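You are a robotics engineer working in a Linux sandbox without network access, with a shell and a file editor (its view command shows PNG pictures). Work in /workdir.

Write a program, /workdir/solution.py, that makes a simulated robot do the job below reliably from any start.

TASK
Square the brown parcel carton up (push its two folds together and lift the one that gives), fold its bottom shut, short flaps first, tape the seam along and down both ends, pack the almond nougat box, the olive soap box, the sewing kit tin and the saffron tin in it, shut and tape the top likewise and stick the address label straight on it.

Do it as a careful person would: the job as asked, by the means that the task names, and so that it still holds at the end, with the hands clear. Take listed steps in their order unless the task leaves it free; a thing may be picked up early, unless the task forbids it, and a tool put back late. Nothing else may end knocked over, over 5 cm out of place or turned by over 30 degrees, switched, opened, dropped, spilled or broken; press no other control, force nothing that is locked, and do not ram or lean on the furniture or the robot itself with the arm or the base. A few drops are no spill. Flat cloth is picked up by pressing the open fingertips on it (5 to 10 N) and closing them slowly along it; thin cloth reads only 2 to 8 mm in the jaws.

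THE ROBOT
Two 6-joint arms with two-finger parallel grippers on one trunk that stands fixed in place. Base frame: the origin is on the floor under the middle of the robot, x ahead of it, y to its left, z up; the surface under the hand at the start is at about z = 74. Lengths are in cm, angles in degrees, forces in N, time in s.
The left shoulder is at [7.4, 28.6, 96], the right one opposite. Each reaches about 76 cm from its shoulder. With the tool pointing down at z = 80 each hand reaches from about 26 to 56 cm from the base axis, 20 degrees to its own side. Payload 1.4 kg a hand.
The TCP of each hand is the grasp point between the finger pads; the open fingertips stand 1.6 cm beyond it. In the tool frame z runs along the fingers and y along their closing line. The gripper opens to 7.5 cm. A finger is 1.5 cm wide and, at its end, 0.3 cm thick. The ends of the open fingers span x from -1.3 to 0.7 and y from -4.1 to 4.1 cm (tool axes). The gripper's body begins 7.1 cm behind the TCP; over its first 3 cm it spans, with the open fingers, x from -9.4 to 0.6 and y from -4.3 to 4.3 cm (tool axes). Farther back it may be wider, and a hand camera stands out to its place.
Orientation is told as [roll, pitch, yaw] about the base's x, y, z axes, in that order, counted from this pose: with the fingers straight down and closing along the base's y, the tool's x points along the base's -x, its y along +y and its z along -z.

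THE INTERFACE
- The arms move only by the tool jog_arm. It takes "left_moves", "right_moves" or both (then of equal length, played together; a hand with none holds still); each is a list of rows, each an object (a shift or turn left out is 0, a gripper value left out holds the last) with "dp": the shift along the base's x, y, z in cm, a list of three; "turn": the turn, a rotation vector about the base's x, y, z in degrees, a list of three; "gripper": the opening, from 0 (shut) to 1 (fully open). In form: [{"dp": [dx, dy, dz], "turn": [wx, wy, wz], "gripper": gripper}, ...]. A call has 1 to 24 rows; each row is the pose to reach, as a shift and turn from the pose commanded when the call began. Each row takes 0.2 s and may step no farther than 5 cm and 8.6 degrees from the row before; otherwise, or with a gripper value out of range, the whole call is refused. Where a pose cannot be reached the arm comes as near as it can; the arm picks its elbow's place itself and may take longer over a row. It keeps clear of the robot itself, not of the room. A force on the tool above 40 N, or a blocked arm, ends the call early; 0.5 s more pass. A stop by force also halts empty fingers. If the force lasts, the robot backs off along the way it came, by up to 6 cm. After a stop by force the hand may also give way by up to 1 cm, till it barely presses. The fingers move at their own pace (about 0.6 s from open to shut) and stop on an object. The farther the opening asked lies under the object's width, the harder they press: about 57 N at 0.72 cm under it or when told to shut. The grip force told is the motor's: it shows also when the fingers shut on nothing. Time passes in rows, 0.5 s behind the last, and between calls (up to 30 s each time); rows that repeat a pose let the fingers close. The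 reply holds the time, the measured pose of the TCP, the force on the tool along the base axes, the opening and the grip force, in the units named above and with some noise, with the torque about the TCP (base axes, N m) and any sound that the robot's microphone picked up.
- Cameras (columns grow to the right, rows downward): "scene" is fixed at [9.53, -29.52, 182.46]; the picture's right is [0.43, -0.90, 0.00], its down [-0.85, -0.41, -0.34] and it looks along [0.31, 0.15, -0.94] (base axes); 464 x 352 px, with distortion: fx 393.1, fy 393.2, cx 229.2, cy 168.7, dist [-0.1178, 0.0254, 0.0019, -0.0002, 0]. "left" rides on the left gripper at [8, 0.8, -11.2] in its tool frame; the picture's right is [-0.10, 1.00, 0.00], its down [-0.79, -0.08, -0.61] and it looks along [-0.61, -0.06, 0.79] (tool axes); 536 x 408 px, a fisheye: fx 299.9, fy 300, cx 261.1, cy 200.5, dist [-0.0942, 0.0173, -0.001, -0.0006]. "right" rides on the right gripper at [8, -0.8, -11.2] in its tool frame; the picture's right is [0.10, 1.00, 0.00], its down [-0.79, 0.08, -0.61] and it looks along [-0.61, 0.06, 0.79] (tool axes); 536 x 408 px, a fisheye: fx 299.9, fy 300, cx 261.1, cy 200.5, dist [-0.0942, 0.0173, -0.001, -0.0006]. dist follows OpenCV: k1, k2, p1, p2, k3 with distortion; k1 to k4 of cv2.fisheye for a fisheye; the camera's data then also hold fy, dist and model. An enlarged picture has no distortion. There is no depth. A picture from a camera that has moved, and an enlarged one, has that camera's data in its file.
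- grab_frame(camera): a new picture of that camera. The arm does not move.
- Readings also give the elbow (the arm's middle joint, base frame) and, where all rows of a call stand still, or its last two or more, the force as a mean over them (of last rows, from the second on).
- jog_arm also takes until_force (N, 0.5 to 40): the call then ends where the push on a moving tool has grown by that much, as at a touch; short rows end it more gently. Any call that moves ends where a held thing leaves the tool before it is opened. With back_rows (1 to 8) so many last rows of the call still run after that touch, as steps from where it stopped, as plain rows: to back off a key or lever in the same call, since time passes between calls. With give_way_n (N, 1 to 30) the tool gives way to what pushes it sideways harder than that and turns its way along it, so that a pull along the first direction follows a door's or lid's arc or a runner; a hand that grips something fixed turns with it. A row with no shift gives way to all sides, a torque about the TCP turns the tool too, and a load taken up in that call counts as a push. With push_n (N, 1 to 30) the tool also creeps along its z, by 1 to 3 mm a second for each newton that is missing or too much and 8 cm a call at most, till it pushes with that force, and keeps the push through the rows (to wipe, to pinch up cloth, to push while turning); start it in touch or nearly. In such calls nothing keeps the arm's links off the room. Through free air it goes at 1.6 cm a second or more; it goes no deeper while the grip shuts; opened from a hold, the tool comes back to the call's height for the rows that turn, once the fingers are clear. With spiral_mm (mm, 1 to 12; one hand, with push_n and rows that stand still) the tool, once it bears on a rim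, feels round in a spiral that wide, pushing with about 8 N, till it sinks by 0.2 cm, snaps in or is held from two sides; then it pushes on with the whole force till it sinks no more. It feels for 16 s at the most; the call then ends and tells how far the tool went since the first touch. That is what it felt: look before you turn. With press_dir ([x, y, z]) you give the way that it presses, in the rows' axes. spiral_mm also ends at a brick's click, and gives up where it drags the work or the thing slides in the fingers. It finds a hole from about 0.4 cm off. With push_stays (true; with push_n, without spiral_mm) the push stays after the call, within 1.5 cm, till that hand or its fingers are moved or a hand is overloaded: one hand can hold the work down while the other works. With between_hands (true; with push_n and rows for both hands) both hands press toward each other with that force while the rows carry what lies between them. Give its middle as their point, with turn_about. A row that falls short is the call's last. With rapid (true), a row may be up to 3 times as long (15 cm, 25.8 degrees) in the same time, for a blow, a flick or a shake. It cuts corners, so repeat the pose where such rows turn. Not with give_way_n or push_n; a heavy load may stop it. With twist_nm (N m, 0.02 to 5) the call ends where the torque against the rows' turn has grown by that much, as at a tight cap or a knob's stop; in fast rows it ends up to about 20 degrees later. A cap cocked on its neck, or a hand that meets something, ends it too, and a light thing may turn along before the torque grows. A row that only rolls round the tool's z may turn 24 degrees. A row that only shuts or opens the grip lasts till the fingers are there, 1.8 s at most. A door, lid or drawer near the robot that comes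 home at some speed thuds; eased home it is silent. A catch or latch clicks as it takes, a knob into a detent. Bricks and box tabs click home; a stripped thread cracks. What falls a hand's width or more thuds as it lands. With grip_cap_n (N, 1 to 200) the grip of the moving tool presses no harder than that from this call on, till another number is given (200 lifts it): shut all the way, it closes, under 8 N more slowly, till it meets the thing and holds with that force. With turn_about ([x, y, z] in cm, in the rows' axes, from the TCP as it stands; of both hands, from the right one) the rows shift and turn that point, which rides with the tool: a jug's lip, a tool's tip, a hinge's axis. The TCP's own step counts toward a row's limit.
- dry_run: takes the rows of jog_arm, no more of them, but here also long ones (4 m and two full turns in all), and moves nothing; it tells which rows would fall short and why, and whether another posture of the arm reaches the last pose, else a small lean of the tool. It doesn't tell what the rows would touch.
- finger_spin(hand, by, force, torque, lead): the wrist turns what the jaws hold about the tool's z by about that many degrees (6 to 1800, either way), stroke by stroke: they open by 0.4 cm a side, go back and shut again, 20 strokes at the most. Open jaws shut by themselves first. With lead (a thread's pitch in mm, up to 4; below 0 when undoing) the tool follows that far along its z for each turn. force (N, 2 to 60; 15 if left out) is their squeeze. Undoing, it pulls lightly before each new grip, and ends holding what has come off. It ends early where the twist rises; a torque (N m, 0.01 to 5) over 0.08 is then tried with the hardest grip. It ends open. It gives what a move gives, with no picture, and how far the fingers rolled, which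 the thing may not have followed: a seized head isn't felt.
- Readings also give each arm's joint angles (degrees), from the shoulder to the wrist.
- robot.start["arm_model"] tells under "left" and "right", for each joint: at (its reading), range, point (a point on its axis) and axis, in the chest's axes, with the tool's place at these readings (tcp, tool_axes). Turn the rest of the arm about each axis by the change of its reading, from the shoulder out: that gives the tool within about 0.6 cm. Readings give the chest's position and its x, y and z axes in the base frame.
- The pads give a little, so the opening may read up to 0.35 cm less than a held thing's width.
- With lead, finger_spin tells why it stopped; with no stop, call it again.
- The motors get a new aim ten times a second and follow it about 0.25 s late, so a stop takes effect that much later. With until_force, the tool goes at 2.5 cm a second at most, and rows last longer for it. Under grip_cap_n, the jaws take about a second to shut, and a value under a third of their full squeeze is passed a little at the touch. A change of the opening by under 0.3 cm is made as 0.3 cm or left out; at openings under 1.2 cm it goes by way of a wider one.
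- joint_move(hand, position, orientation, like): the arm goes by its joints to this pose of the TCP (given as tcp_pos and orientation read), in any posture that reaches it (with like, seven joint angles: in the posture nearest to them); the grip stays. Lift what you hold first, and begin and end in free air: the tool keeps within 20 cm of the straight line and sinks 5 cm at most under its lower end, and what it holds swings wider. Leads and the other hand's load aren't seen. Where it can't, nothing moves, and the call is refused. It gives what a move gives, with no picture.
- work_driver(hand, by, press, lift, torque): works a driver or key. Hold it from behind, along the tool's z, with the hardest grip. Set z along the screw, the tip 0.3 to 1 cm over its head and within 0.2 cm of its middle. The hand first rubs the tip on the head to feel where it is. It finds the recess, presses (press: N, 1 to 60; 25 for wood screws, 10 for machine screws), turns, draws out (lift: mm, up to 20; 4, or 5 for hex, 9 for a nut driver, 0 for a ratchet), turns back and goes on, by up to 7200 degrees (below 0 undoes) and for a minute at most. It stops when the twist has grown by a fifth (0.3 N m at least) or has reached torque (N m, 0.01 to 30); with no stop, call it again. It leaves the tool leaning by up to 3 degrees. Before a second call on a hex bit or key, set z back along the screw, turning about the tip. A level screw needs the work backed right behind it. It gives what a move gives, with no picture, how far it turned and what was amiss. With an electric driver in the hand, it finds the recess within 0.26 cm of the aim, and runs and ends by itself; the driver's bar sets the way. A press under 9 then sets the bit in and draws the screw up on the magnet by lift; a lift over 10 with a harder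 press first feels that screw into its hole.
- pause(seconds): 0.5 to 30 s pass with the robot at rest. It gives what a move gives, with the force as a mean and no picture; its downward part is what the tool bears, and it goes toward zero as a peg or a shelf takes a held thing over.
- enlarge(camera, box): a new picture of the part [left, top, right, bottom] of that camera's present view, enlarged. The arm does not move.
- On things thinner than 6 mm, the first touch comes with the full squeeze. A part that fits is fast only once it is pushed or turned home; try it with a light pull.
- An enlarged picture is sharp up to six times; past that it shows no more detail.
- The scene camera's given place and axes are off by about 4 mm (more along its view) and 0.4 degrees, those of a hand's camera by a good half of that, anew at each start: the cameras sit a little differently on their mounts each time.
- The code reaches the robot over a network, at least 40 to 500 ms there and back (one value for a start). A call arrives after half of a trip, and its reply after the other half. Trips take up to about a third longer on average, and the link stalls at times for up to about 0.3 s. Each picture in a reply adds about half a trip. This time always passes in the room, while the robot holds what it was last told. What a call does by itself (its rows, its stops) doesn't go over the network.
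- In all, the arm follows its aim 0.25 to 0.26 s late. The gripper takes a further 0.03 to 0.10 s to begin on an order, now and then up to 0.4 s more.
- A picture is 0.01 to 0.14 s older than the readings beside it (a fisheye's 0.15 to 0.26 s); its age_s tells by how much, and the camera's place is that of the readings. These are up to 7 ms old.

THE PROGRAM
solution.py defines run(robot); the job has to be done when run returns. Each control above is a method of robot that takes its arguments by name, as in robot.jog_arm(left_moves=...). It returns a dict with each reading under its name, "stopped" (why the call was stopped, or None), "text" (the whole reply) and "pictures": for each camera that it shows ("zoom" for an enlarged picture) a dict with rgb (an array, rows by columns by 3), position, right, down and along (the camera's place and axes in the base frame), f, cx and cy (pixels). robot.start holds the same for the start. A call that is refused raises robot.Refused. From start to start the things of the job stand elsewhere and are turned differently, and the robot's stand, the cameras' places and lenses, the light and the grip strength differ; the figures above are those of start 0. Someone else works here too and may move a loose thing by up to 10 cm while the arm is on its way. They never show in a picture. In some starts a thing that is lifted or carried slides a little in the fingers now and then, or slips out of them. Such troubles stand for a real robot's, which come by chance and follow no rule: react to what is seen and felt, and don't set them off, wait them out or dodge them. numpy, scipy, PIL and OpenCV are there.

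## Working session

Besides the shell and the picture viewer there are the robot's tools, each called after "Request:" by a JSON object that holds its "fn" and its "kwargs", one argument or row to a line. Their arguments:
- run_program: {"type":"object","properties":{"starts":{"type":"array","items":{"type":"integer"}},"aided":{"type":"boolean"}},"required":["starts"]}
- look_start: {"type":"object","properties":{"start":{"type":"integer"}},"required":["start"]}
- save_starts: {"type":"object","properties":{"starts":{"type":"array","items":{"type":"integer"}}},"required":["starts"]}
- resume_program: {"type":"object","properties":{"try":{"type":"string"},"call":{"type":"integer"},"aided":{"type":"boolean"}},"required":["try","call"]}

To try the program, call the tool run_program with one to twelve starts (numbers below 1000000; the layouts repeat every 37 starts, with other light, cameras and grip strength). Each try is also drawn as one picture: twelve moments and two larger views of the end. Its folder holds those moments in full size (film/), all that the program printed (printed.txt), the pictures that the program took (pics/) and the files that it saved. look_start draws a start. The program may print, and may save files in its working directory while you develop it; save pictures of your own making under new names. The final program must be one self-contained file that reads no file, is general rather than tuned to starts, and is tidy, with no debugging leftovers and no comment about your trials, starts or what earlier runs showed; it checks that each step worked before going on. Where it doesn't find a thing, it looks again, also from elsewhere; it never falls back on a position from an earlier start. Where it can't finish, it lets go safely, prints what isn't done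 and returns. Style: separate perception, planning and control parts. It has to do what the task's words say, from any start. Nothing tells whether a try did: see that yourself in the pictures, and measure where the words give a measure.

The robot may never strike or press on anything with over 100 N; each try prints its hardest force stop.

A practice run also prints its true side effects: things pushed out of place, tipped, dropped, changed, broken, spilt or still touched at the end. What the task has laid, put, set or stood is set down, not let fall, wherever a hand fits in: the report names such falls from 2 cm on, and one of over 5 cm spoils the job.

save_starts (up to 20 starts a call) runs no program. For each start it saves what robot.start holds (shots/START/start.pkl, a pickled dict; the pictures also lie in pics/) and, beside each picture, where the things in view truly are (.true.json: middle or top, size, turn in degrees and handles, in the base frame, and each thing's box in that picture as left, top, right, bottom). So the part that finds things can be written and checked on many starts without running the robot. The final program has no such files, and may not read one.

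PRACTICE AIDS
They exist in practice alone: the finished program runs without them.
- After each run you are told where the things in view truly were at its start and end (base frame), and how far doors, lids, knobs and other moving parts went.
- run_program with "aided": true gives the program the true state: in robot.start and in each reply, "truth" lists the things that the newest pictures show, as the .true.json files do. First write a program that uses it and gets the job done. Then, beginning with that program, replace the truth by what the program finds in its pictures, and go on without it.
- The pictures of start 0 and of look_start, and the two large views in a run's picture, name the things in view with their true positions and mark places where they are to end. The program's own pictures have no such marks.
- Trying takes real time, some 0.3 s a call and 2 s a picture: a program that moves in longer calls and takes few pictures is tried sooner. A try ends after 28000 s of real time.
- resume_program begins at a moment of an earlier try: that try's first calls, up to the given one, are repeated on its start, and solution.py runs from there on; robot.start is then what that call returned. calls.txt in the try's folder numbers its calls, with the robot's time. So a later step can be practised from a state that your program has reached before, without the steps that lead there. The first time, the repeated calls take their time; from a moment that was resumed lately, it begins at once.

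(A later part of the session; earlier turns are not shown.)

```bash
cd /workdir; cat prog/g_job.py
```

```text
# ======================================================================================
# The job, step by step
# ======================================================================================

# --------------------------------------------------------------------------------------
# Squaring up
# --------------------------------------------------------------------------------------

def pop(arms, eyes, place, firmness):
    """Push the folds together, lift the right one and push on till the carton gives. Returns its left fold."""
    room = arms.room
    for attempt in range(3):
        flat = room.poses["flat"]
        offset = plan_fold_hold(room, flat)
        arms.travel(beside_folds(flat, offset, 7), grip=dict.fromkeys(HANDS, 0))
        if np.less(apart(flat, eyes.flat()), (0.7, 3)).all():
            break
    yaw, left, place = yaw_of(flat[:3, 0]), apply(flat, (offset, FLAT / 2, 0)), place + offset * EX

    def held(share, force, lift, leans):
        turned, at = yaw * (1 - share), left + share * (place - left)
        return squeezing(at, at + FLAT * unit(FLAT * heading(turned - 90) + lift * EZ), force, turned, leans, (2, 2 * (lift == 0)))

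    arms.move(together([beside_folds(flat, offset, -0.7)]), step=1.5)
    slope = 14 + 4 * firmness
    for way in ([held(0, 0, 0, (0, 0)), held(0, 9, 0, (0, 4))], [held(0, 9, 0, (0, 8)), held(0, 9, 3, (0, slope))],
                [held(share, 9, 7, (29 * share ** 2, slope)) for share in (0, 0.25, 0.5, 0.75, 1)]):
        arms.move(together(way), step=1.5, turn=4.0)
        if abs(arms.span() - FLAT) > 2.5:
            return None
    widest = arms.span() + 0.06 * 9
    for force, lean in ((14, 6), (18, -4), (21, -12), (24, -15), (27, -18), (30, -18), (33, -18)):
        stop = arms.move(together([held(1, force, 7.5, (29, lean))]), step=1.5, turn=4.0)
        width = arms.span() + 0.06 * force
        if stop or arms.span() < 36:
            break
        if width < widest - 0.6:
            return place
        widest = max(widest, width)
    return None


def press_over(arms, left, first, seconds):
    """Press the tube's corner well past square and hold it there, since the creases spring back."""
    arms.move({"right": [unfolding(left, angle, 0)["right"] for angle in range(first, 151, 5)]}, step=2)
    arms.wait(seconds)
    back = [unfolding(left, angle, 0)["right"] for angle in range(140, 79, -10)]
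    arms.move({"right": back + [shifted(back[-1], (0, -8, 6))]}, step=2)


def square_up(arms, eyes):
    room = arms.room
    start, end = squaring_places(room)
    for attempt in range(4):
        left = pop(arms, eyes, start, attempt)
        if left is not None:
            break
        arms.move({hand: [shifted(arms.at(hand), 5 * EZ)] for hand in HANDS})
        eyes.flat()
    else:
        raise Failure("the flat carton does not give")
    room.take("flat")
    forces = [(28, 18), (33, 10), (40, 6), (50, 4)] + [(angle, 3 if angle < 90 else 1.5) for angle in range(55, 101, 5)]
    arms.move(together([unfolding(left + np.clip((angle - 50) / 45, 0, 1) * (end - start), angle, force)
                        for angle, force in forces]), step=2)
    left = left + end - start
    off = shifted(arms.aim["left"], (0, 4, 2))
    arms.move({"left": [off, shifted(off, (-2, 5, 8)), pose((34, end[1] + 24, 97), down(0, 0, -20))]}, hold=0)
    press_over(arms, left, 105, 25)
    room.carton = Carton((end[0], end[1] - LONG / 2, 0, 0))
    for attempt in range(3):
        corner = eyes.carton()
        if corner > 90 or attempt == 2:
            break
        left = vec(*room.carton.place[:2], TABLE) + (LONG + SHORT * cosd(corner)) / 2 * EY
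        arms.travel({"right": shifted(unfolding(left, corner, 0)["right"], (0, -5, 3))})
        press_over(arms, left, int(corner), 45)
    if not 80 < corner < 105:
        raise Failure("the carton does not stay square")


# --------------------------------------------------------------------------------------
# Moving the carton
# --------------------------------------------------------------------------------------

def carry(arms, place):
    """Pinch the far flap, raise the carton by it if it lies, and stand it at this place."""
    room, lying = arms.room, arms.room.carton.place[3] < 45
    cartons = glide(room.carton, place, 10 if lying else 5)
    before, *way, after = plan_carry(room, cartons)
    lifted = [arms.bearing("right", shifted(T, 0.8 * EZ), [(1.2 * EZ, carton.T[:3, 3])]) for T, carton in zip(way, cartons)]
    arms.travel({"right": before}, grip={"right": 6.0})
    arms.move({"right": way[:1]}, step=1.5)
    if lying:
        arms.grip("right", 0, 4, hold=6)
        if not 0.15 < arms.opening("right") < 2.5:
            arms.grip("right", 6.0)
            arms.move({"right": [before]})
            return
        arms.move({"right": lifted[1:4]}, step=1.2, turn=4.0)
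    arms.grip("right", 0, 35, hold=5)
    arms.move({"right": lifted[3 * lying:]}, step=2.0, turn=4.0)
    arms.move({"right": [shifted(way[-1], -0.3 * EZ)]}, step=0.6)
    room.carton = cartons[-1]
    arms.grip("right", 3.5)
    arms.move({"right": [after]})


def stand_at(arms, eyes, place, leeway=1.0):
    for attempt in range(4):
        astray = arms.room.carton.place - place
        if max(np.hypot(*astray[:2]), abs(astray[2]) / 2) < leeway + 0.5 * attempt and astray[3] == 0:
            return
        carry(arms, place - (attempt > 0) * 0.5 * np.clip(astray, -3, 3) * (1, 1, 1, 0))
        eyes.carton()
    if arms.room.carton.place[3] < 45:
        raise Failure("the carton does not stand up")


def lay_down(arms, eyes):
    """Lift the carton between two fingertips, off its middle, so that it swings over; set it down on its side."""
    room, first = arms.room, arms.room.carton
    last = Carton(first.place * (1, 1, 0.5, 0) + (4, 0, 0, 0), 0, 90)
    last = last.moved(free_place(room, last, 2.5))
    start, end = apply(first.T, (-5.5, 0, 0.5)), apply(last.T, (5.5, 0, -0.5))
    aloft = vec(*end[:2], TABLE + 21)
    hold = plan_end_holds(room, [(start, first), (aloft, last), (end, last)])
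    arms.travel(hold(start, first.yaw, 0, 3), grip=dict.fromkeys(HANDS, 0))
    arms.move(together([hold(start, first.yaw, 0), hold(start, first.yaw, 15)]), step=1.2, turn=3, grip_cap_n=200)
    arms.move(together([hold(aloft + 0.7 * (start - aloft) * (1, 1, 0), first.yaw, 15), hold(aloft, last.yaw, 15)]), step=1.2, hold=3)
    arms.move(together([hold(end + 3 * EZ, last.yaw, 15), hold(end, last.yaw, 15)]), step=1.0)
    arms.move(together([hold(end, last.yaw, 0), hold(end, last.yaw, 0, 3)]), step=1.2, turn=3)
    room.carton = last
    eyes.carton()


def turn_parcel(arms, eyes):
    """Slide the parcel round between two fingertips till its seam runs across."""
    room = arms.room
    for attempt in range(2):
        if abs(room.carton.yaw) < 12:
            return
        place = free_place(room, room.carton.moved(room.carton.place * (1, 1, 0, 1)), 4)
        stations = [(apply(carton.T, (0, 0, 1.5)), carton) for carton in glide(room.carton, place + (0, 0, 7, 0), 5)]
        hold, way = plan_end_holds(room, stations[::2]), [(middle, carton.yaw) for middle, carton in stations]
        arms.travel(hold(*way[0], 0, 3), grip=dict.fromkeys(HANDS, 0))
        arms.move(together([hold(*way[0], 0)] + [hold(*station, 9) for station in way]), step=1.2, turn=3, grip_cap_n=200)
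        arms.move(together([hold(*way[-1], 0), hold(*way[-1], 0, 3)]), step=1.2, turn=3)
        room.carton = room.carton.moved(place)
        eyes.carton()


# --------------------------------------------------------------------------------------
# Folding
# --------------------------------------------------------------------------------------

SHORT_FLAPS, LONG_FLAPS = dict(left="left", right="right"), dict(left="near", right="far")
OUTSIDE, TWISTED, SPRING_BACK = -27, 50, 0.6


class Folding:
    """Bends two opposite flaps in, one with each hand."""

    def __init__(self, arms, sides, last, spread=0.0):
        self.arms, self.sides, self.carton = arms, sides, arms.room.carton
        self.rests = {hand: self.carton.upper[side] or -5 for hand, side in sides.items()}
        first = OUTSIDE + max(0, min(self.rests.values()))
        self.styles = plan_creasing(arms.room, sides, first, last, spread)
        arms.travel({hand: self.bending(hand, first) for hand in HANDS}, grip=dict(left=0, right=spread))

    def bending(self, hand, angle):
        side = self.sides[hand]
        return creasing(self.carton, hand, side, self.styles[hand], angle, crease_force(side, angle, self.rests[hand]))

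    def backed(self, hand, angle):
        """Commands with which one hand bends its flap and the other takes that push up, low on its own."""
        backer = other(hand)
        push = crease_force(self.sides[hand], angle, self.rests[hand]) * cosd(angle)
        stands = self.rests[backer] + 1.5 * push
        return {hand: self.bending(hand, angle),
                backer: creasing(self.carton, backer, self.sides[backer], self.styles[backer], stands, push / cosd(stands), True)}

    def break_creases(self):
        for hand in HANDS[::-1]:
            self.arms.move(together([self.backed(hand, angle) for angle in (-18, -5, 4, 12, 20, 30, 40, 50, 60)]), step=1.2, turn=4.0)
            self.rests[hand] = 30
            self.arms.move(together([self.backed(hand, angle) for angle in (45, 30, 20)]), step=1.5, turn=4.0, hold=0)

    def bend(self, first, last, hands=HANDS):
        self.arms.move({hand: [self.bending(hand, angle) for angle in range(first, last + 1, 10)] for hand in hands},
                       step=1.2, turn=4.0, grip=dict.fromkeys(hands, 0))
        self.carton.upper.update({self.sides[hand]: last for hand in hands})

    def let_go(self, rest, hands=HANDS):
        self.rests.update(dict.fromkeys(hands, rest))
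        ways = {hand: [self.bending(hand, angle) for angle in range(self.carton.upper[self.sides[hand]] - 10, rest - 26, -10)]
                for hand in hands}
        self.arms.move({hand: way + [shifted(way[-1], 3 * EZ)] for hand, way in ways.items()}, step=2.5)
        self.carton.upper.update({self.sides[hand]: rest for hand in hands})


def fold_long_flaps(arms, eyes):
    folding = Folding(arms, LONG_FLAPS, 100)
    if folding.rests["left"] < 0:
        folding.break_creases()
    folding.bend(20, 100)
    arms.wait(8)
    folding.let_go(53)
    eyes.carton()


def fold_bottom(arms, eyes):
    """Till its short flaps are in, the tube collapses at a push, unless two spread fingers keep a wall from turning."""
    spot = work_spot(arms.room, 0)
    stand_at(arms, eyes, free_place(arms.room, Carton((*spot[:2], -18, 90)), 2.5), 2.0)
    folding = Folding(arms, SHORT_FLAPS, 140, 7.0)
    folding.break_creases()
    folding.bend(20, 140)
    arms.wait(8)
    folding.let_go(95)
    eyes.carton()
    stand_at(arms, eyes, spot)
    fold_long_flaps(arms, eyes)


def twist_in(arms, side):
    """Pinch a long flap and turn it in till its crease has given. Unlike a push, that leaves the carton where it is."""
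    carton = arms.room.carton
    grip = plan_twisting(arms.room, side, TWISTED, arms.body("left").at(arms.at("left")))
    arms.travel({"right": twisting(carton, side, grip, 0, off=6)}, grip={"right": 4.0})
    arms.move({"right": [twisting(carton, side, grip, 0)]}, step=1.5)
    arms.grip("right", 0, 200, hold=4)
    arms.move({"right": [twisting(carton, side, grip, angle, 55) for angle in range(10, TWISTED + 1, 10)]}, step=1.2, turn=4.0, hold=8)
    carton.upper[side] = SPRING_BACK * TWISTED
    arms.move({"right": [twisting(carton, side, grip, carton.upper[side])]}, step=1.2, turn=4.0)
    arms.grip("right", 2.5)
    arms.move({"right": [twisting(carton, side, grip, carton.upper[side], off=6)]})


def fold_top(arms, eyes):
    """The goods keep the left short flap from being folded over, so a finger holds it under the long ones."""
    room = arms.room
    eyes.carton()
    folding = Folding(arms, SHORT_FLAPS, 140)
    folding.break_creases()
    folding.bend(20, 110)
    folding.bend(120, 140, ["right"])
    arms.wait(10)
    folding.let_go(95, ["right"])
    style = plan_holding(room, TWISTED)
    for side in ("far", "near"):
        arms.move({"left": [holding(room.carton, style, 7)]}, step=1.2, turn=4.0)
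        eyes.carton("right")
        twist_in(arms, side)
    free = shifted(holding(room.carton, style), 2 * EZ)
    arms.move({"left": [free, shifted(free, 4 * EZ + 3 * room.carton.outward("left"))]}, step=2)
    room.carton.upper["left"] = 90
    eyes.carton()
    fold_long_flaps(arms, eyes)


# --------------------------------------------------------------------------------------
# Taping
# --------------------------------------------------------------------------------------

def hover(arms, eyes, hand, name, plan, opening):
    """Bring a hand over a thing and look at it from there, till the thing is where it was thought to be."""
    for attempt in range(4):
        expected, (above, at) = arms.room.poses[name], plan()
        arms.travel({hand: above}, grip={hand: opening})
        distance, angle = apart(expected, eyes.close_look(hand, name))
        if distance < 1.5 and angle < 8:
            correction = arms.room.poses[name] @ inv(expected)
            return correction @ above, correction @ at
    raise Failure(f"the {name} does not stay in sight")


def take_gun(arms, eyes):
    """Take the gun lightly by the end of its handle, let it swing down as the hand tips up, and clamp it."""
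    room = arms.room

    def plan():
        return [at_handle(apply(room.poses["gun"], (-10.0, HANDLE[1], up)), yaw_of(room.poses["gun"][:3, 0])) for up in (7, 0)]

    arms.park("right")
    above, at = hover(arms, eyes, "left", "gun", plan, 5.5)
    arms.move({"left": [above, at]}, step=2, hold=2)
    arms.grip("left", 0, 15, hold=5)
    yaw, (x, y, _) = yaw_of(room.take("gun")[:3, 0]), at[:3, 3]
    way = [at_handle(vec(x + share * (54 - x), y, z), yaw, lean, force) for share, z, lean, force in
           ((0, 82, 0, 2), (0.1, 91, 10, 2), (0.3, 99, 30, 3), (0.5, 106, 55, 4), (0.8, 111, 90, 4), (1, 116, 118, 4))]
    arms.move({"left": way[:3]}, step=1.5, turn=4)
    arms.move({"left": way[3:]}, step=1.5, turn=4, hold=3)
    arms.grip("left", 0, 200, hold=3)
    if not arms.holds("left", HANDLE_WIDTH):
        raise Failure("the tape gun is not in the hand")
    arms.held["left"] = placed(inv(UPRIGHT_GRIP), GUN_BODY)
    arms.weight["left"] = GUN_WEIGHT, apply(inv(UPRIGHT_GRIP), GUN_MIDDLE)


def return_gun(arms, home, grip):
    """Let the gun swing part of the way back in the fingers, stand its nose on the table and lay it down."""
    yaw, nose = yaw_of(home[:3, 0]), apply(home, (15.3, 0, -GUN_HEIGHT / 2))
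    handle = apply(home, (grip[0, 3], HANDLE[1], 0))

    def hanging(x, z, lean):
        return at_handle(vec(x, handle[1], z), yaw, lean, GUN_WEIGHT)

    def lowering(tilt, lean, force, up=0.0):
        return at_handle(apply(turn_about(nose, home[:3, 1], tilt), handle) + up * EZ, yaw, lean, force)

    arms.travel({"left": pose((52, handle[1], 114), down(yaw, 105))})
    arms.held["left"] = arms.weight["left"] = None
    arms.grip("left", 0, 15, hold=3)
    arms.move({"left": [hanging(48, 108, 60), hanging(45, 106, 28)]}, step=1.5, turn=4, hold=2)
    arms.grip("left", 0, 200, hold=3)
    arms.move({"left": [lowering(66, 70, 6, 5), lowering(66, 70, 1)]}, step=1.5, turn=4, hold=2)
    arms.move({"left": [lowering(55, 60, -1), lowering(45, 40, -1)]}, step=1.5, turn=4, grip={"left": 0}, grip_cap_n=18)
    arms.move({"left": [lowering(tilt, lean, 0) for tilt, lean in ((35, 22), (25, 8), (12, 0), (0, 0))]}, step=1.5, turn=4, hold=2)
    arms.grip("left", 5.5)
    arms.move({"left": [at_handle(handle + 8 * EZ, yaw)]})
    arms.room.put("gun", home)


class Taping:
    """Runs the gun in the left hand along the seam while the right hand holds the carton."""

    def __init__(self, arms, eyes):
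        self.arms, self.eyes, self.carton = arms, eyes, arms.room.carton
        self.grip, self.aside = UPRIGHT_GRIP, 0.0

    def roll(self, stations, **options):
        """Go through these stations. Tells whether tape was heard coming off the roll."""
        self.arms.heard = []
        way = [shifted(rolling(self.carton, self.grip, *station), self.aside * self.carton.T[:3, 0]) for station in stations]
        self.arms.move({"left": way}, **{"step": 1.0, "turn": 4.0, "hold": 0, **options})
        return "rip" in self.arms.heard

    def astray(self):
        """How far the roller is beside the seam, by the arm's readings."""
        return apply(inv(self.carton.T) @ self.arms.at("left") @ inv(self.grip), ROLLER)[0]

    def line_up(self, station):
        for attempt in range(3):
            self.roll([station], step=1.5, hold=1)
            if abs(self.astray()) < 0.3:
                break
            self.aside -= self.astray()

    def sight(self):
        """Show the gun to the cameras over the seam and learn how it truly hangs in the hand."""
        sightings = []
        for station in SIGHTINGS:
            if sightings:
                self.roll([station], step=2.5, hold=2)
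            else:
                self.arms.travel({"left": seam_station(self.carton, *station)[0] @ self.grip})
            sightings.append(self.eyes.sight_gun(self.grip))
        self.grip = self.eyes.grip_on_gun(sightings, self.grip)

    def run(self):
        arms, carton = self.arms, self.carton
        self.sight()
        self.roll([ABOVE_FIRST], step=2.5)
        self.line_up(BEFORE_FIRST)
        seam, edge = plan_taping(arms.room, carton.shut(), self.grip)
        arms.travel({"right": seam_hold(carton, *seam, 0, 8.5)}, grip={"right": 7.5})
        arms.move({"right": [seam_hold(carton, *seam, force, off) for force, off in ((0, 5), (8, 3.5), (12, 0))]}, step=1.2)
        arms.room.carton = carton.shut()
        self.roll(UP_FIRST_WALL)
        self.roll(ONTO_TOP)
        self.aside -= 0.7 * self.astray()
        self.roll(FIRST_HALF)
        arms.move({"right": [seam_hold(carton, *seam, 0, 0), seam_hold(carton, *seam, 0, 3)]}, step=2, hold=0)
        arms.move({"right": [edge_hold(carton, *edge, force, off) for force, off in ((0, 3), (0, 0), (12, 0))]}, step=2, grip={"right": 0})
        for station in SECOND_HALF:
            self.aside -= 0.7 * self.astray()
            self.roll([station])
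        self.roll(OFF_TOP)
        self.line_up(BEFORE_LAST)
        self.roll(DOWN_LAST_WALL)
        self.roll(CUT, step=2)
        self.roll([(-8, 0, ON_TOP, -8, 0, 7)], step=3)
        arms.move({"right": [edge_hold(carton, *edge, 0, 4)]})
        arms.park("right")


def tape_seam(arms, eyes):
    take_gun(arms, eyes)
    taping = Taping(arms, eyes)
    taping.run()
    return_gun(arms, arms.room.poses["gun"], taping.grip)
    eyes.carton()
    eyes.tape()


# --------------------------------------------------------------------------------------
# Packing and labelling
# --------------------------------------------------------------------------------------

def turn_over(arms, eyes):
    lay_down(arms, eyes)
    stand_at(arms, eyes, work_spot(arms.room, 90))


def pack(arms, eyes, name):
    room, (width, length, _) = arms.room, GOODS[name]
    above, at = hover(arms, eyes, "right", name, lambda: plan_fetching(room, name), 7.5)
    arms.move({"right": [above, at]}, step=1.5, hold=2)
    arms.grip("right", 0, 14, hold=5)
    if not arms.holds("right", width):
        raise Failure(f"the {name} is not in the hand")
    arms.held["right"] = placed(inv(at) @ room.take(name), np.array([(0, y, 0, width / 2) for y in (1 - length / 2, 0, length / 2 - 1)]))
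    arms.move({"right": [above]}, step=1.5)
    stow = stowing(room.carton, *SLOTS[name])
    arms.travel({"right": stow[0]})
    arms.move({"right": stow[1:]}, step=1.5, hold=2)
    arms.grip("right", width + 1.1)
    arms.held["right"] = None
    arms.move({"right": stow[-2::-1]}, step=2)


def stick_label(arms, eyes):
    room = arms.room
    turn_parcel(arms, eyes)
    arms.travel({"left": plan_viewing(room, "left", room.poses["label"][:3, 3], 22)}, grip={"left": 4.5})
    label = eyes.close_look("left", "label")
    grip, tilt, (side, *lay) = plan_labelling(room)
    pinch = shifted(label_grip(label, *grip, *tilt), 0.9 * EZ)
    arms.travel({"left": shifted(pinch, -4 * label[:3, 0])})
    arms.move({"left": [pinch]}, step=1, hold=2)
    arms.grip("left", 0, 200, hold=4)
    arms.move({"left": [shifted(pinch, up * EZ - back * label[:3, 0]) for up, back in ((1.5, 1), (5, 1), (11, 0))]}, step=0.8)
    place = label_place(room.carton, side)
    arms.travel({"left": laying(place, *grip, *lay, 10)})
    place = eyes.aim_label(place)
    R = plan_smoothing(room, place, arms.body("left").at(laying(place, *grip, *lay, 1.2)))
    arms.travel({"right": smoothing(place, R, 9, 0, 0, 6)}, grip={"right": 0})
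    arms.move({"left": [laying(place, *grip, *lay, height) for height in (10, 7, 5.5, 4, 2.5, 1.2)]}, step=0.5, hold=2)
    arms.move({"right": [smoothing(place, R, 3.5, 0, *press) for press in ((0, 3), (0, 0), (6, 0))]}, step=1.5)
    arms.grip("left", 0.9)
    arms.move({"left": [shifted(arms.aim["left"], up * EZ - back * place[:3, 0]) for up, back in ((0, 4), (5, 7))]}, step=0.7)
    arms.park("left")
    spots = [(0, 0), (-4.2, 0), (-4.2, 2.6), (0, 2.6), (4.2, 2.6), (4.2, -2.6), (0, -2.6), (-4.2, -2.6)]
    arms.move({"right": [smoothing(place, R, 3.5, 0, 0, 2)] + [
        smoothing(place, R, *spot, *press) for spot in spots for press in ((0, 2), (0, 0), (6, 0), (6, 0), (0, 0), (0, 2))]}, step=1.5)
    arms.park()


STEPS = [("look the table over", lambda arms, eyes: eyes.survey()), ("square the carton up", square_up),
         ("fold the bottom shut", fold_bottom), ("tape the bottom", tape_seam), ("turn the carton over", turn_over),
         *[(f"pack the {name}", lambda arms, eyes, name=name: pack(arms, eyes, name)) for name in GOODS],
         ("fold the top shut", fold_top), ("tape the top", tape_seam), ("stick the label on", stick_label)]
```

```bash
cd /workdir; cat prog/a_geom.py prog/b_things.py
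```

```text
import itertools
import math

import cv2
import numpy as np
from scipy import ndimage, optimize
from scipy.sparse.csgraph import dijkstra
from scipy.spatial.distance import cdist
from scipy.spatial.transform import Rotation

# ======================================================================================
# Geometry: poses are 4x4 matrices in the base frame, lengths in cm, angles in degrees
# ======================================================================================

TABLE = 74.0
EX, EY, EZ = np.eye(3)
TOOL_DOWN = np.diag([-1.0, 1.0, -1.0])
HANDS = ("left", "right")


def vec(*v):
    return np.array(v, float)


def unit(v):
    v = np.asarray(v, float)
    return v / math.sqrt(v @ v)


def sind(a):
    return np.sin(np.radians(a))


def cosd(a):
    return np.cos(np.radians(a))


def wrap(a, period=360.0):
    return (a + period / 2) % period - period / 2


def rot(axis, angle):
    x, y, z = unit(axis)
    c, s = math.cos(math.radians(angle)), math.sin(math.radians(angle))
    v = 1 - c
    return np.array([[c + x * x * v, x * y * v - z * s, x * z * v + y * s],
                     [y * x * v + z * s, c + y * y * v, y * z * v - x * s],
                     [z * x * v - y * s, z * y * v + x * s, c + z * z * v]])


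def from_rotvec(w):
    return Rotation.from_rotvec(w, degrees=True).as_matrix()


def rotvec(R):
    return Rotation.from_matrix(R).as_rotvec(degrees=True)


def pose(p=(0, 0, 0), R=np.eye(3)):
    T = np.eye(4)
    T[:3, :3], T[:3, 3] = R, p
    return T


def inv(T):
    return pose(-T[:3, :3].T @ T[:3, 3], T[:3, :3].T)


def apply(T, points):
    return np.asarray(points, float) @ T[:3, :3].T + T[:3, 3]


def shifted(T, d):
    return pose(T[:3, 3] + np.asarray(d, float), T[:3, :3])


def turn_about(point, axis, angle):
    R = rot(axis, angle)
    return pose(np.asarray(point, float) - R @ np.asarray(point, float), R)


def blend(A, B, s):
    w = rotvec(B[:3, :3] @ A[:3, :3].T)
    return pose(A[:3, 3] + s * (B[:3, 3] - A[:3, 3]), from_rotvec(s * w) @ A[:3, :3])


def apart(A, B):
    """Distance and angle between two poses."""
    return np.linalg.norm(A[:3, 3] - B[:3, 3]), np.linalg.norm(rotvec(B[:3, :3] @ A[:3, :3].T))


def tool_axes(z, y):
    """Tool orientation with the fingers along z, closing as nearly along y as they can."""
    z = unit(z)
    y = unit(np.asarray(y, float) - z * (z @ np.asarray(y, float)))
    return np.column_stack([np.cross(y, z), y, z])


def down(yaw=0.0, lean=0.0, side=0.0):
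    """Fingers down at this yaw; lean swings them away from the camera's side, side to the left."""
    return rot(EZ, yaw) @ rot(EX, side) @ rot(EY, -lean) @ TOOL_DOWN


def yaw_of(v):
    return math.degrees(math.atan2(v[1], v[0]))


def heading(yaw):
    return vec(cosd(yaw), sind(yaw), 0.0)


# ======================================================================================
# Arm kinematics. Joints: base yaw, shoulder, elbow, wrist pitch, wrist yaw, roll
# ======================================================================================

ARM_FOOT = {"left": vec(6, 30, 96), "right": vec(6, -30, 96)}
MIRROR = {"left": -1.0, "right": 1.0}
JOINT_LOW = vec(-148, -88, 2, -88, 2, -118)
JOINT_HIGH = vec(173, 118, 167, 88, 178, 118)
SHOULDER_OUT, UPPER_ARM, FOREARM, WRIST_LINK = 2.0, 26.4, (24.5, 6.0), 7.4
WRIST_TO_TCP = vec(4.4, 0.0, 16.63)
FLANGE_AXES = np.array([[0.0, 0, 1], [0, 1, 0], [-1, 0, 0]])


def arm_frames(hand, q):
    """Frames at the foot, shoulder, elbow, wrist pitch joint, wrist centre and TCP."""
    m = MIRROR[hand]
    foot = pose(ARM_FOOT[hand], rot(EZ, m * q[0]))
    shoulder = foot @ pose((SHOULDER_OUT, 0, 0), rot(EY, q[1]))
    elbow = shoulder @ pose((0, 0, UPPER_ARM), rot(EY, q[2] - 90))
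    pitch = elbow @ pose((FOREARM[0], 0, FOREARM[1]), rot(EY, q[3]))
    wrist = pitch @ pose((WRIST_LINK, 0, 0), rot(EZ, -m * (q[4] - 90)))
    tcp = wrist @ pose(R=rot(EX, m * q[5]) @ FLANGE_AXES) @ pose(WRIST_TO_TCP)
    return foot, shoulder, elbow, pitch, wrist, tcp


def joints_for(hand, T):
    """Elbow-up joint angles for a TCP pose and their least distance to a limit (below 0: out of reach)."""
    m = MIRROR[hand]
    w = T[:3, 3] - T[:3, :3] @ WRIST_TO_TCP - ARM_FOOT[hand]
    a = math.atan2(w[1], w[0])
    c, s = math.cos(a), math.sin(a)
    R = np.array([[c, s, 0], [-s, c, 0], [0, 0, 1]]) @ T[:3, :3]
    z = R[:, 2]
    swing = math.asin(max(-1.0, min(1.0, z[1])))
    phi = math.atan2(-z[2], z[0])
    if phi < -math.pi / 2:
        phi += 2 * math.pi
    up = vec(math.sin(phi), 0, math.cos(phi))
    roll = math.atan2(R[:, 1] @ up, -R[:, 0] @ up)
    r = math.hypot(w[0], w[1]) - SHOULDER_OUT - WRIST_LINK * math.cos(phi)
    h = w[2] + WRIST_LINK * math.sin(phi)
    fore, d = math.hypot(*FOREARM), math.hypot(r, h)
    spare = UPPER_ARM + fore - d
    bend = math.acos(max(-1.0, min(1.0, (d * d - UPPER_ARM ** 2 - fore ** 2) / (2 * UPPER_ARM * fore))))
    q2 = math.atan2(r, h) - math.atan2(fore * math.sin(bend), UPPER_ARM + fore * math.cos(bend))
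    q3 = bend + math.atan2(FOREARM[1], FOREARM[0])
    q = np.degrees([m * a, q2, q3, phi - q2 - q3 + math.pi / 2, math.pi / 2 - m * swing, m * roll])
    return q, min(np.min(q - JOINT_LOW), np.min(JOINT_HIGH - q), spare * 6.0)


def reach(hand, T):
    return joints_for(hand, T)[1]


JOINT_STIFFNESS = vec(80, 80, 80, 10, 10, 10)


def jacobian(hand, q):
    """Maps joint turns (rad) to the TCP's shift (m) and turn (rad)."""
    m = MIRROR[hand]
    foot, shoulder, elbow, pitch, wrist, tcp = arm_frames(hand, q)
    joints = [(foot, m * EZ), (shoulder, EY), (elbow, EY), (pitch, EY), (wrist, -m * EZ), (wrist, m * EX)]
    J = np.zeros((6, 6))
    for i, (T, a) in enumerate(joints):
        J[3:, i] = T[:3, :3] @ a
        J[:3, i] = np.cross(J[3:, i], tcp[:3, 3] - T[:3, 3]) / 100
    return J


def exerting(hand, T, loads):
    """The pose to command so that the soft arm stands at T while it exerts these (force, point) loads."""
    if not loads:
        return T
    q = joints_for(hand, T)[0]
    wrench = sum(np.concatenate([force, np.cross((point - T[:3, 3]) / 100, force)]) for force, point in loads)
    bent = q + np.degrees(jacobian(hand, q).T @ wrench / JOINT_STIFFNESS)
    return arm_frames(hand, bent)[-1] @ inv(arm_frames(hand, q)[-1]) @ T


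def pressing(hand, T, force, point=None):
    return exerting(hand, T, [(np.asarray(force, float), T[:3, 3] if point is None else np.asarray(point, float))])


def joint_path(hand, A, B, count=12):
    """Poses from A to B along which every joint turns steadily."""
    qa, qb = joints_for(hand, A)[0], joints_for(hand, B)[0]
    return [arm_frames(hand, qa + (qb - qa) * k / count)[-1] for k in range(1, count)] + [B]


# ======================================================================================
# The things of the job. A block is a (frame, half sizes) pair, a ball (x, y, z, radius)
# ======================================================================================

def block(T, size):
    return T, np.asarray(size, float) / 2


def span(low, high):
    return block(pose((vec(*low) + vec(*high)) / 2), vec(*high) - vec(*low))


def placed(T, balls):
    return np.column_stack([apply(T, balls[:, :3]), balls[:, 3]])


def level(x, y, z, yaw):
    return pose((x, y, z), rot(EZ, yaw))


LONG, SHORT, WALL, FLAP, CARD, FLAT = 24.35, 17.35, 10.1, 8.5, 0.35, 41.2
TOP, END = WALL / 2 + CARD, (LONG + CARD) / 2
SIDES = {"left": (EY, LONG), "right": (-EY, LONG), "far": (EX, SHORT), "near": (-EX, SHORT)}


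class Carton:
    """The squared carton. Its frame lies amid the walls, y along the long ones, z along the tube.

    place is (x, y, yaw, tilt): at tilt 0 it lies with its +z end to the robot, at 90 it stands.
    upper and lower hold how far the flaps at its +z and -z ends are folded in (90: shut)."""

    def __init__(self, place, upper=0.0, lower=0.0):
        self.place, self.lower = vec(*place), lower
        self.upper = dict(upper) if isinstance(upper, dict) else dict.fromkeys(SIDES, upper)
        x, y, self.yaw, tilt = self.place
        height = (SHORT + CARD) / 2 * cosd(tilt) + (TOP if lower else WALL / 2 + FLAP) * sind(tilt)
        self.T = pose((x, y, TABLE + height), rot(EZ, self.yaw) @ rot(EY, tilt - 90))

    def moved(self, place):
        return Carton(place, self.upper, self.lower)

    def folded(self, **angles):
        return Carton(self.place, {**self.upper, **angles}, self.lower)

    def shut(self):
        return Carton(self.place, 90, self.lower)

    def outward(self, side):
        return self.T[:3, :3] @ SIDES[side][0]

    def flap_frame(self, side, angle, end=1):
        """Frame on a flap's crease: z along the flap, x out of its outer face."""
        out, across = SIDES[side]
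        x, z = out * cosd(angle) + end * EZ * sind(angle), end * EZ * cosd(angle) - out * sind(angle)
        lift = CARD * (side in ("near", "far"))
        return self.T @ pose(out * across / 2 + end * EZ * (WALL / 2 + lift), np.column_stack([x, np.cross(z, x), z]))

    def blocks(self, without=()):
        found = []
        for side, (out, across) in SIDES.items():
            width = LONG + SHORT - across
            found.append(block(pose(apply(self.T, out * across / 2), self.flap_frame(side, 0)[:3, :3]), (CARD, width, WALL)))
            flaps = [self.flap_frame(side, self.lower, -1)] + [self.flap_frame(side, self.upper[side])] * (side not in without)
            found += [block(frame @ pose((0, 0, FLAP / 2)), (CARD, width, FLAP)) for frame in flaps]
        return found


# The tape gun's frame has x from the handle to the roller and z along the roller.
ROLLER, ROLLER_RADIUS, ROLL, HANDLE = vec(14.1, -5.1, 0), 1.25, vec(3.7, 0.9, 0), vec(-9.0, -1.7, 0)
GUN_WEIGHT, GUN_MIDDLE, GUN_HEIGHT, HANDLE_WIDTH = 4.0, vec(2, 0, 0), 5.8, 2.2
GUN_BODY = np.array([(x, -1.7, 0, 1.6) for x in (-14, -11, -8, -5)] + [(9.5, -4, 0, 2.9)]
                    + [(3.7 + 3.4 * cosd(a), 0.9 + 3.4 * sind(a), z, 2.0) for a in range(0, 360, 45) for z in (-0.9, 0.9)])


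def gun_blocks(gun):
    return [block(gun @ pose(middle), size) for middle, size in
            ((HANDLE, (13, 3, 3)), (ROLL, (11, 11, GUN_HEIGHT)), ((12, -3.5, 0), (7, 6, GUN_HEIGHT)))]


# A good's frame lies in its middle, y along its length.
NOUGAT, SOAP, SEWING, SAFFRON = "almond nougat box", "olive soap box", "sewing kit tin", "saffron tin"
GOODS = {NOUGAT: (5.0, 12.5, 2.6), SOAP: (5.4, 8.5, 3.4), SEWING: (5.6, 9.2, 2.4), SAFFRON: (4.6, 6.6, 2.4)}

# The label's frame lies in its middle, x along its length away from the end that overhangs the feeder.
LABEL, FEEDER_HEIGHT = vec(11.4, 7.6), 7.5


def feeder_blocks(label):
    return [block(label @ pose((2.7, 0, -FEEDER_HEIGHT / 2 - 0.1)), (11.8, 12, FEEDER_HEIGHT))]


def leaflet_blocks(foot, end):
    """The leaflets that lean back behind the work, from the left end of their foot on to the right."""
    return [block(pose((foot, end - 50, TABLE), rot(EY, 32)) @ pose((5, 0, 15.5)), (10, 100, 31.5))]


class Room:
    """What is known to stand around: lists of blocks by name, the poses of loose things, and the carton."""

    def __init__(self):
        self.things = {"table": [span((17, -120, 60), (120, 80, TABLE))],
                       "trunk": [span((-20, -52, 60), (17, 52, 86)), span((-20, -5, 60), (-1, 5, 170))],
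                       "wall": [span((-40, 42, 60), (120, 90, 170))]}
        self.poses, self.carton, self.near_edge = {}, None, 17.0

    def put(self, name, T):
        self.poses[name] = T
        self.things[name] = ([block(T, GOODS[name])] if name in GOODS else gun_blocks(T) if name == "gun" else
                             feeder_blocks(T) if name == "label" else [block(T, (WALL + 2 * FLAP, FLAT, 2))])

    def take(self, name):
        self.things.pop(name, None)
        return self.poses[name]

    def blocks(self, without=()):
        found = [b for name, blocks in self.things.items() if name not in without for b in blocks]
        if self.carton is not None and "carton" not in without:
            found += self.carton.blocks(without)
        return found
```

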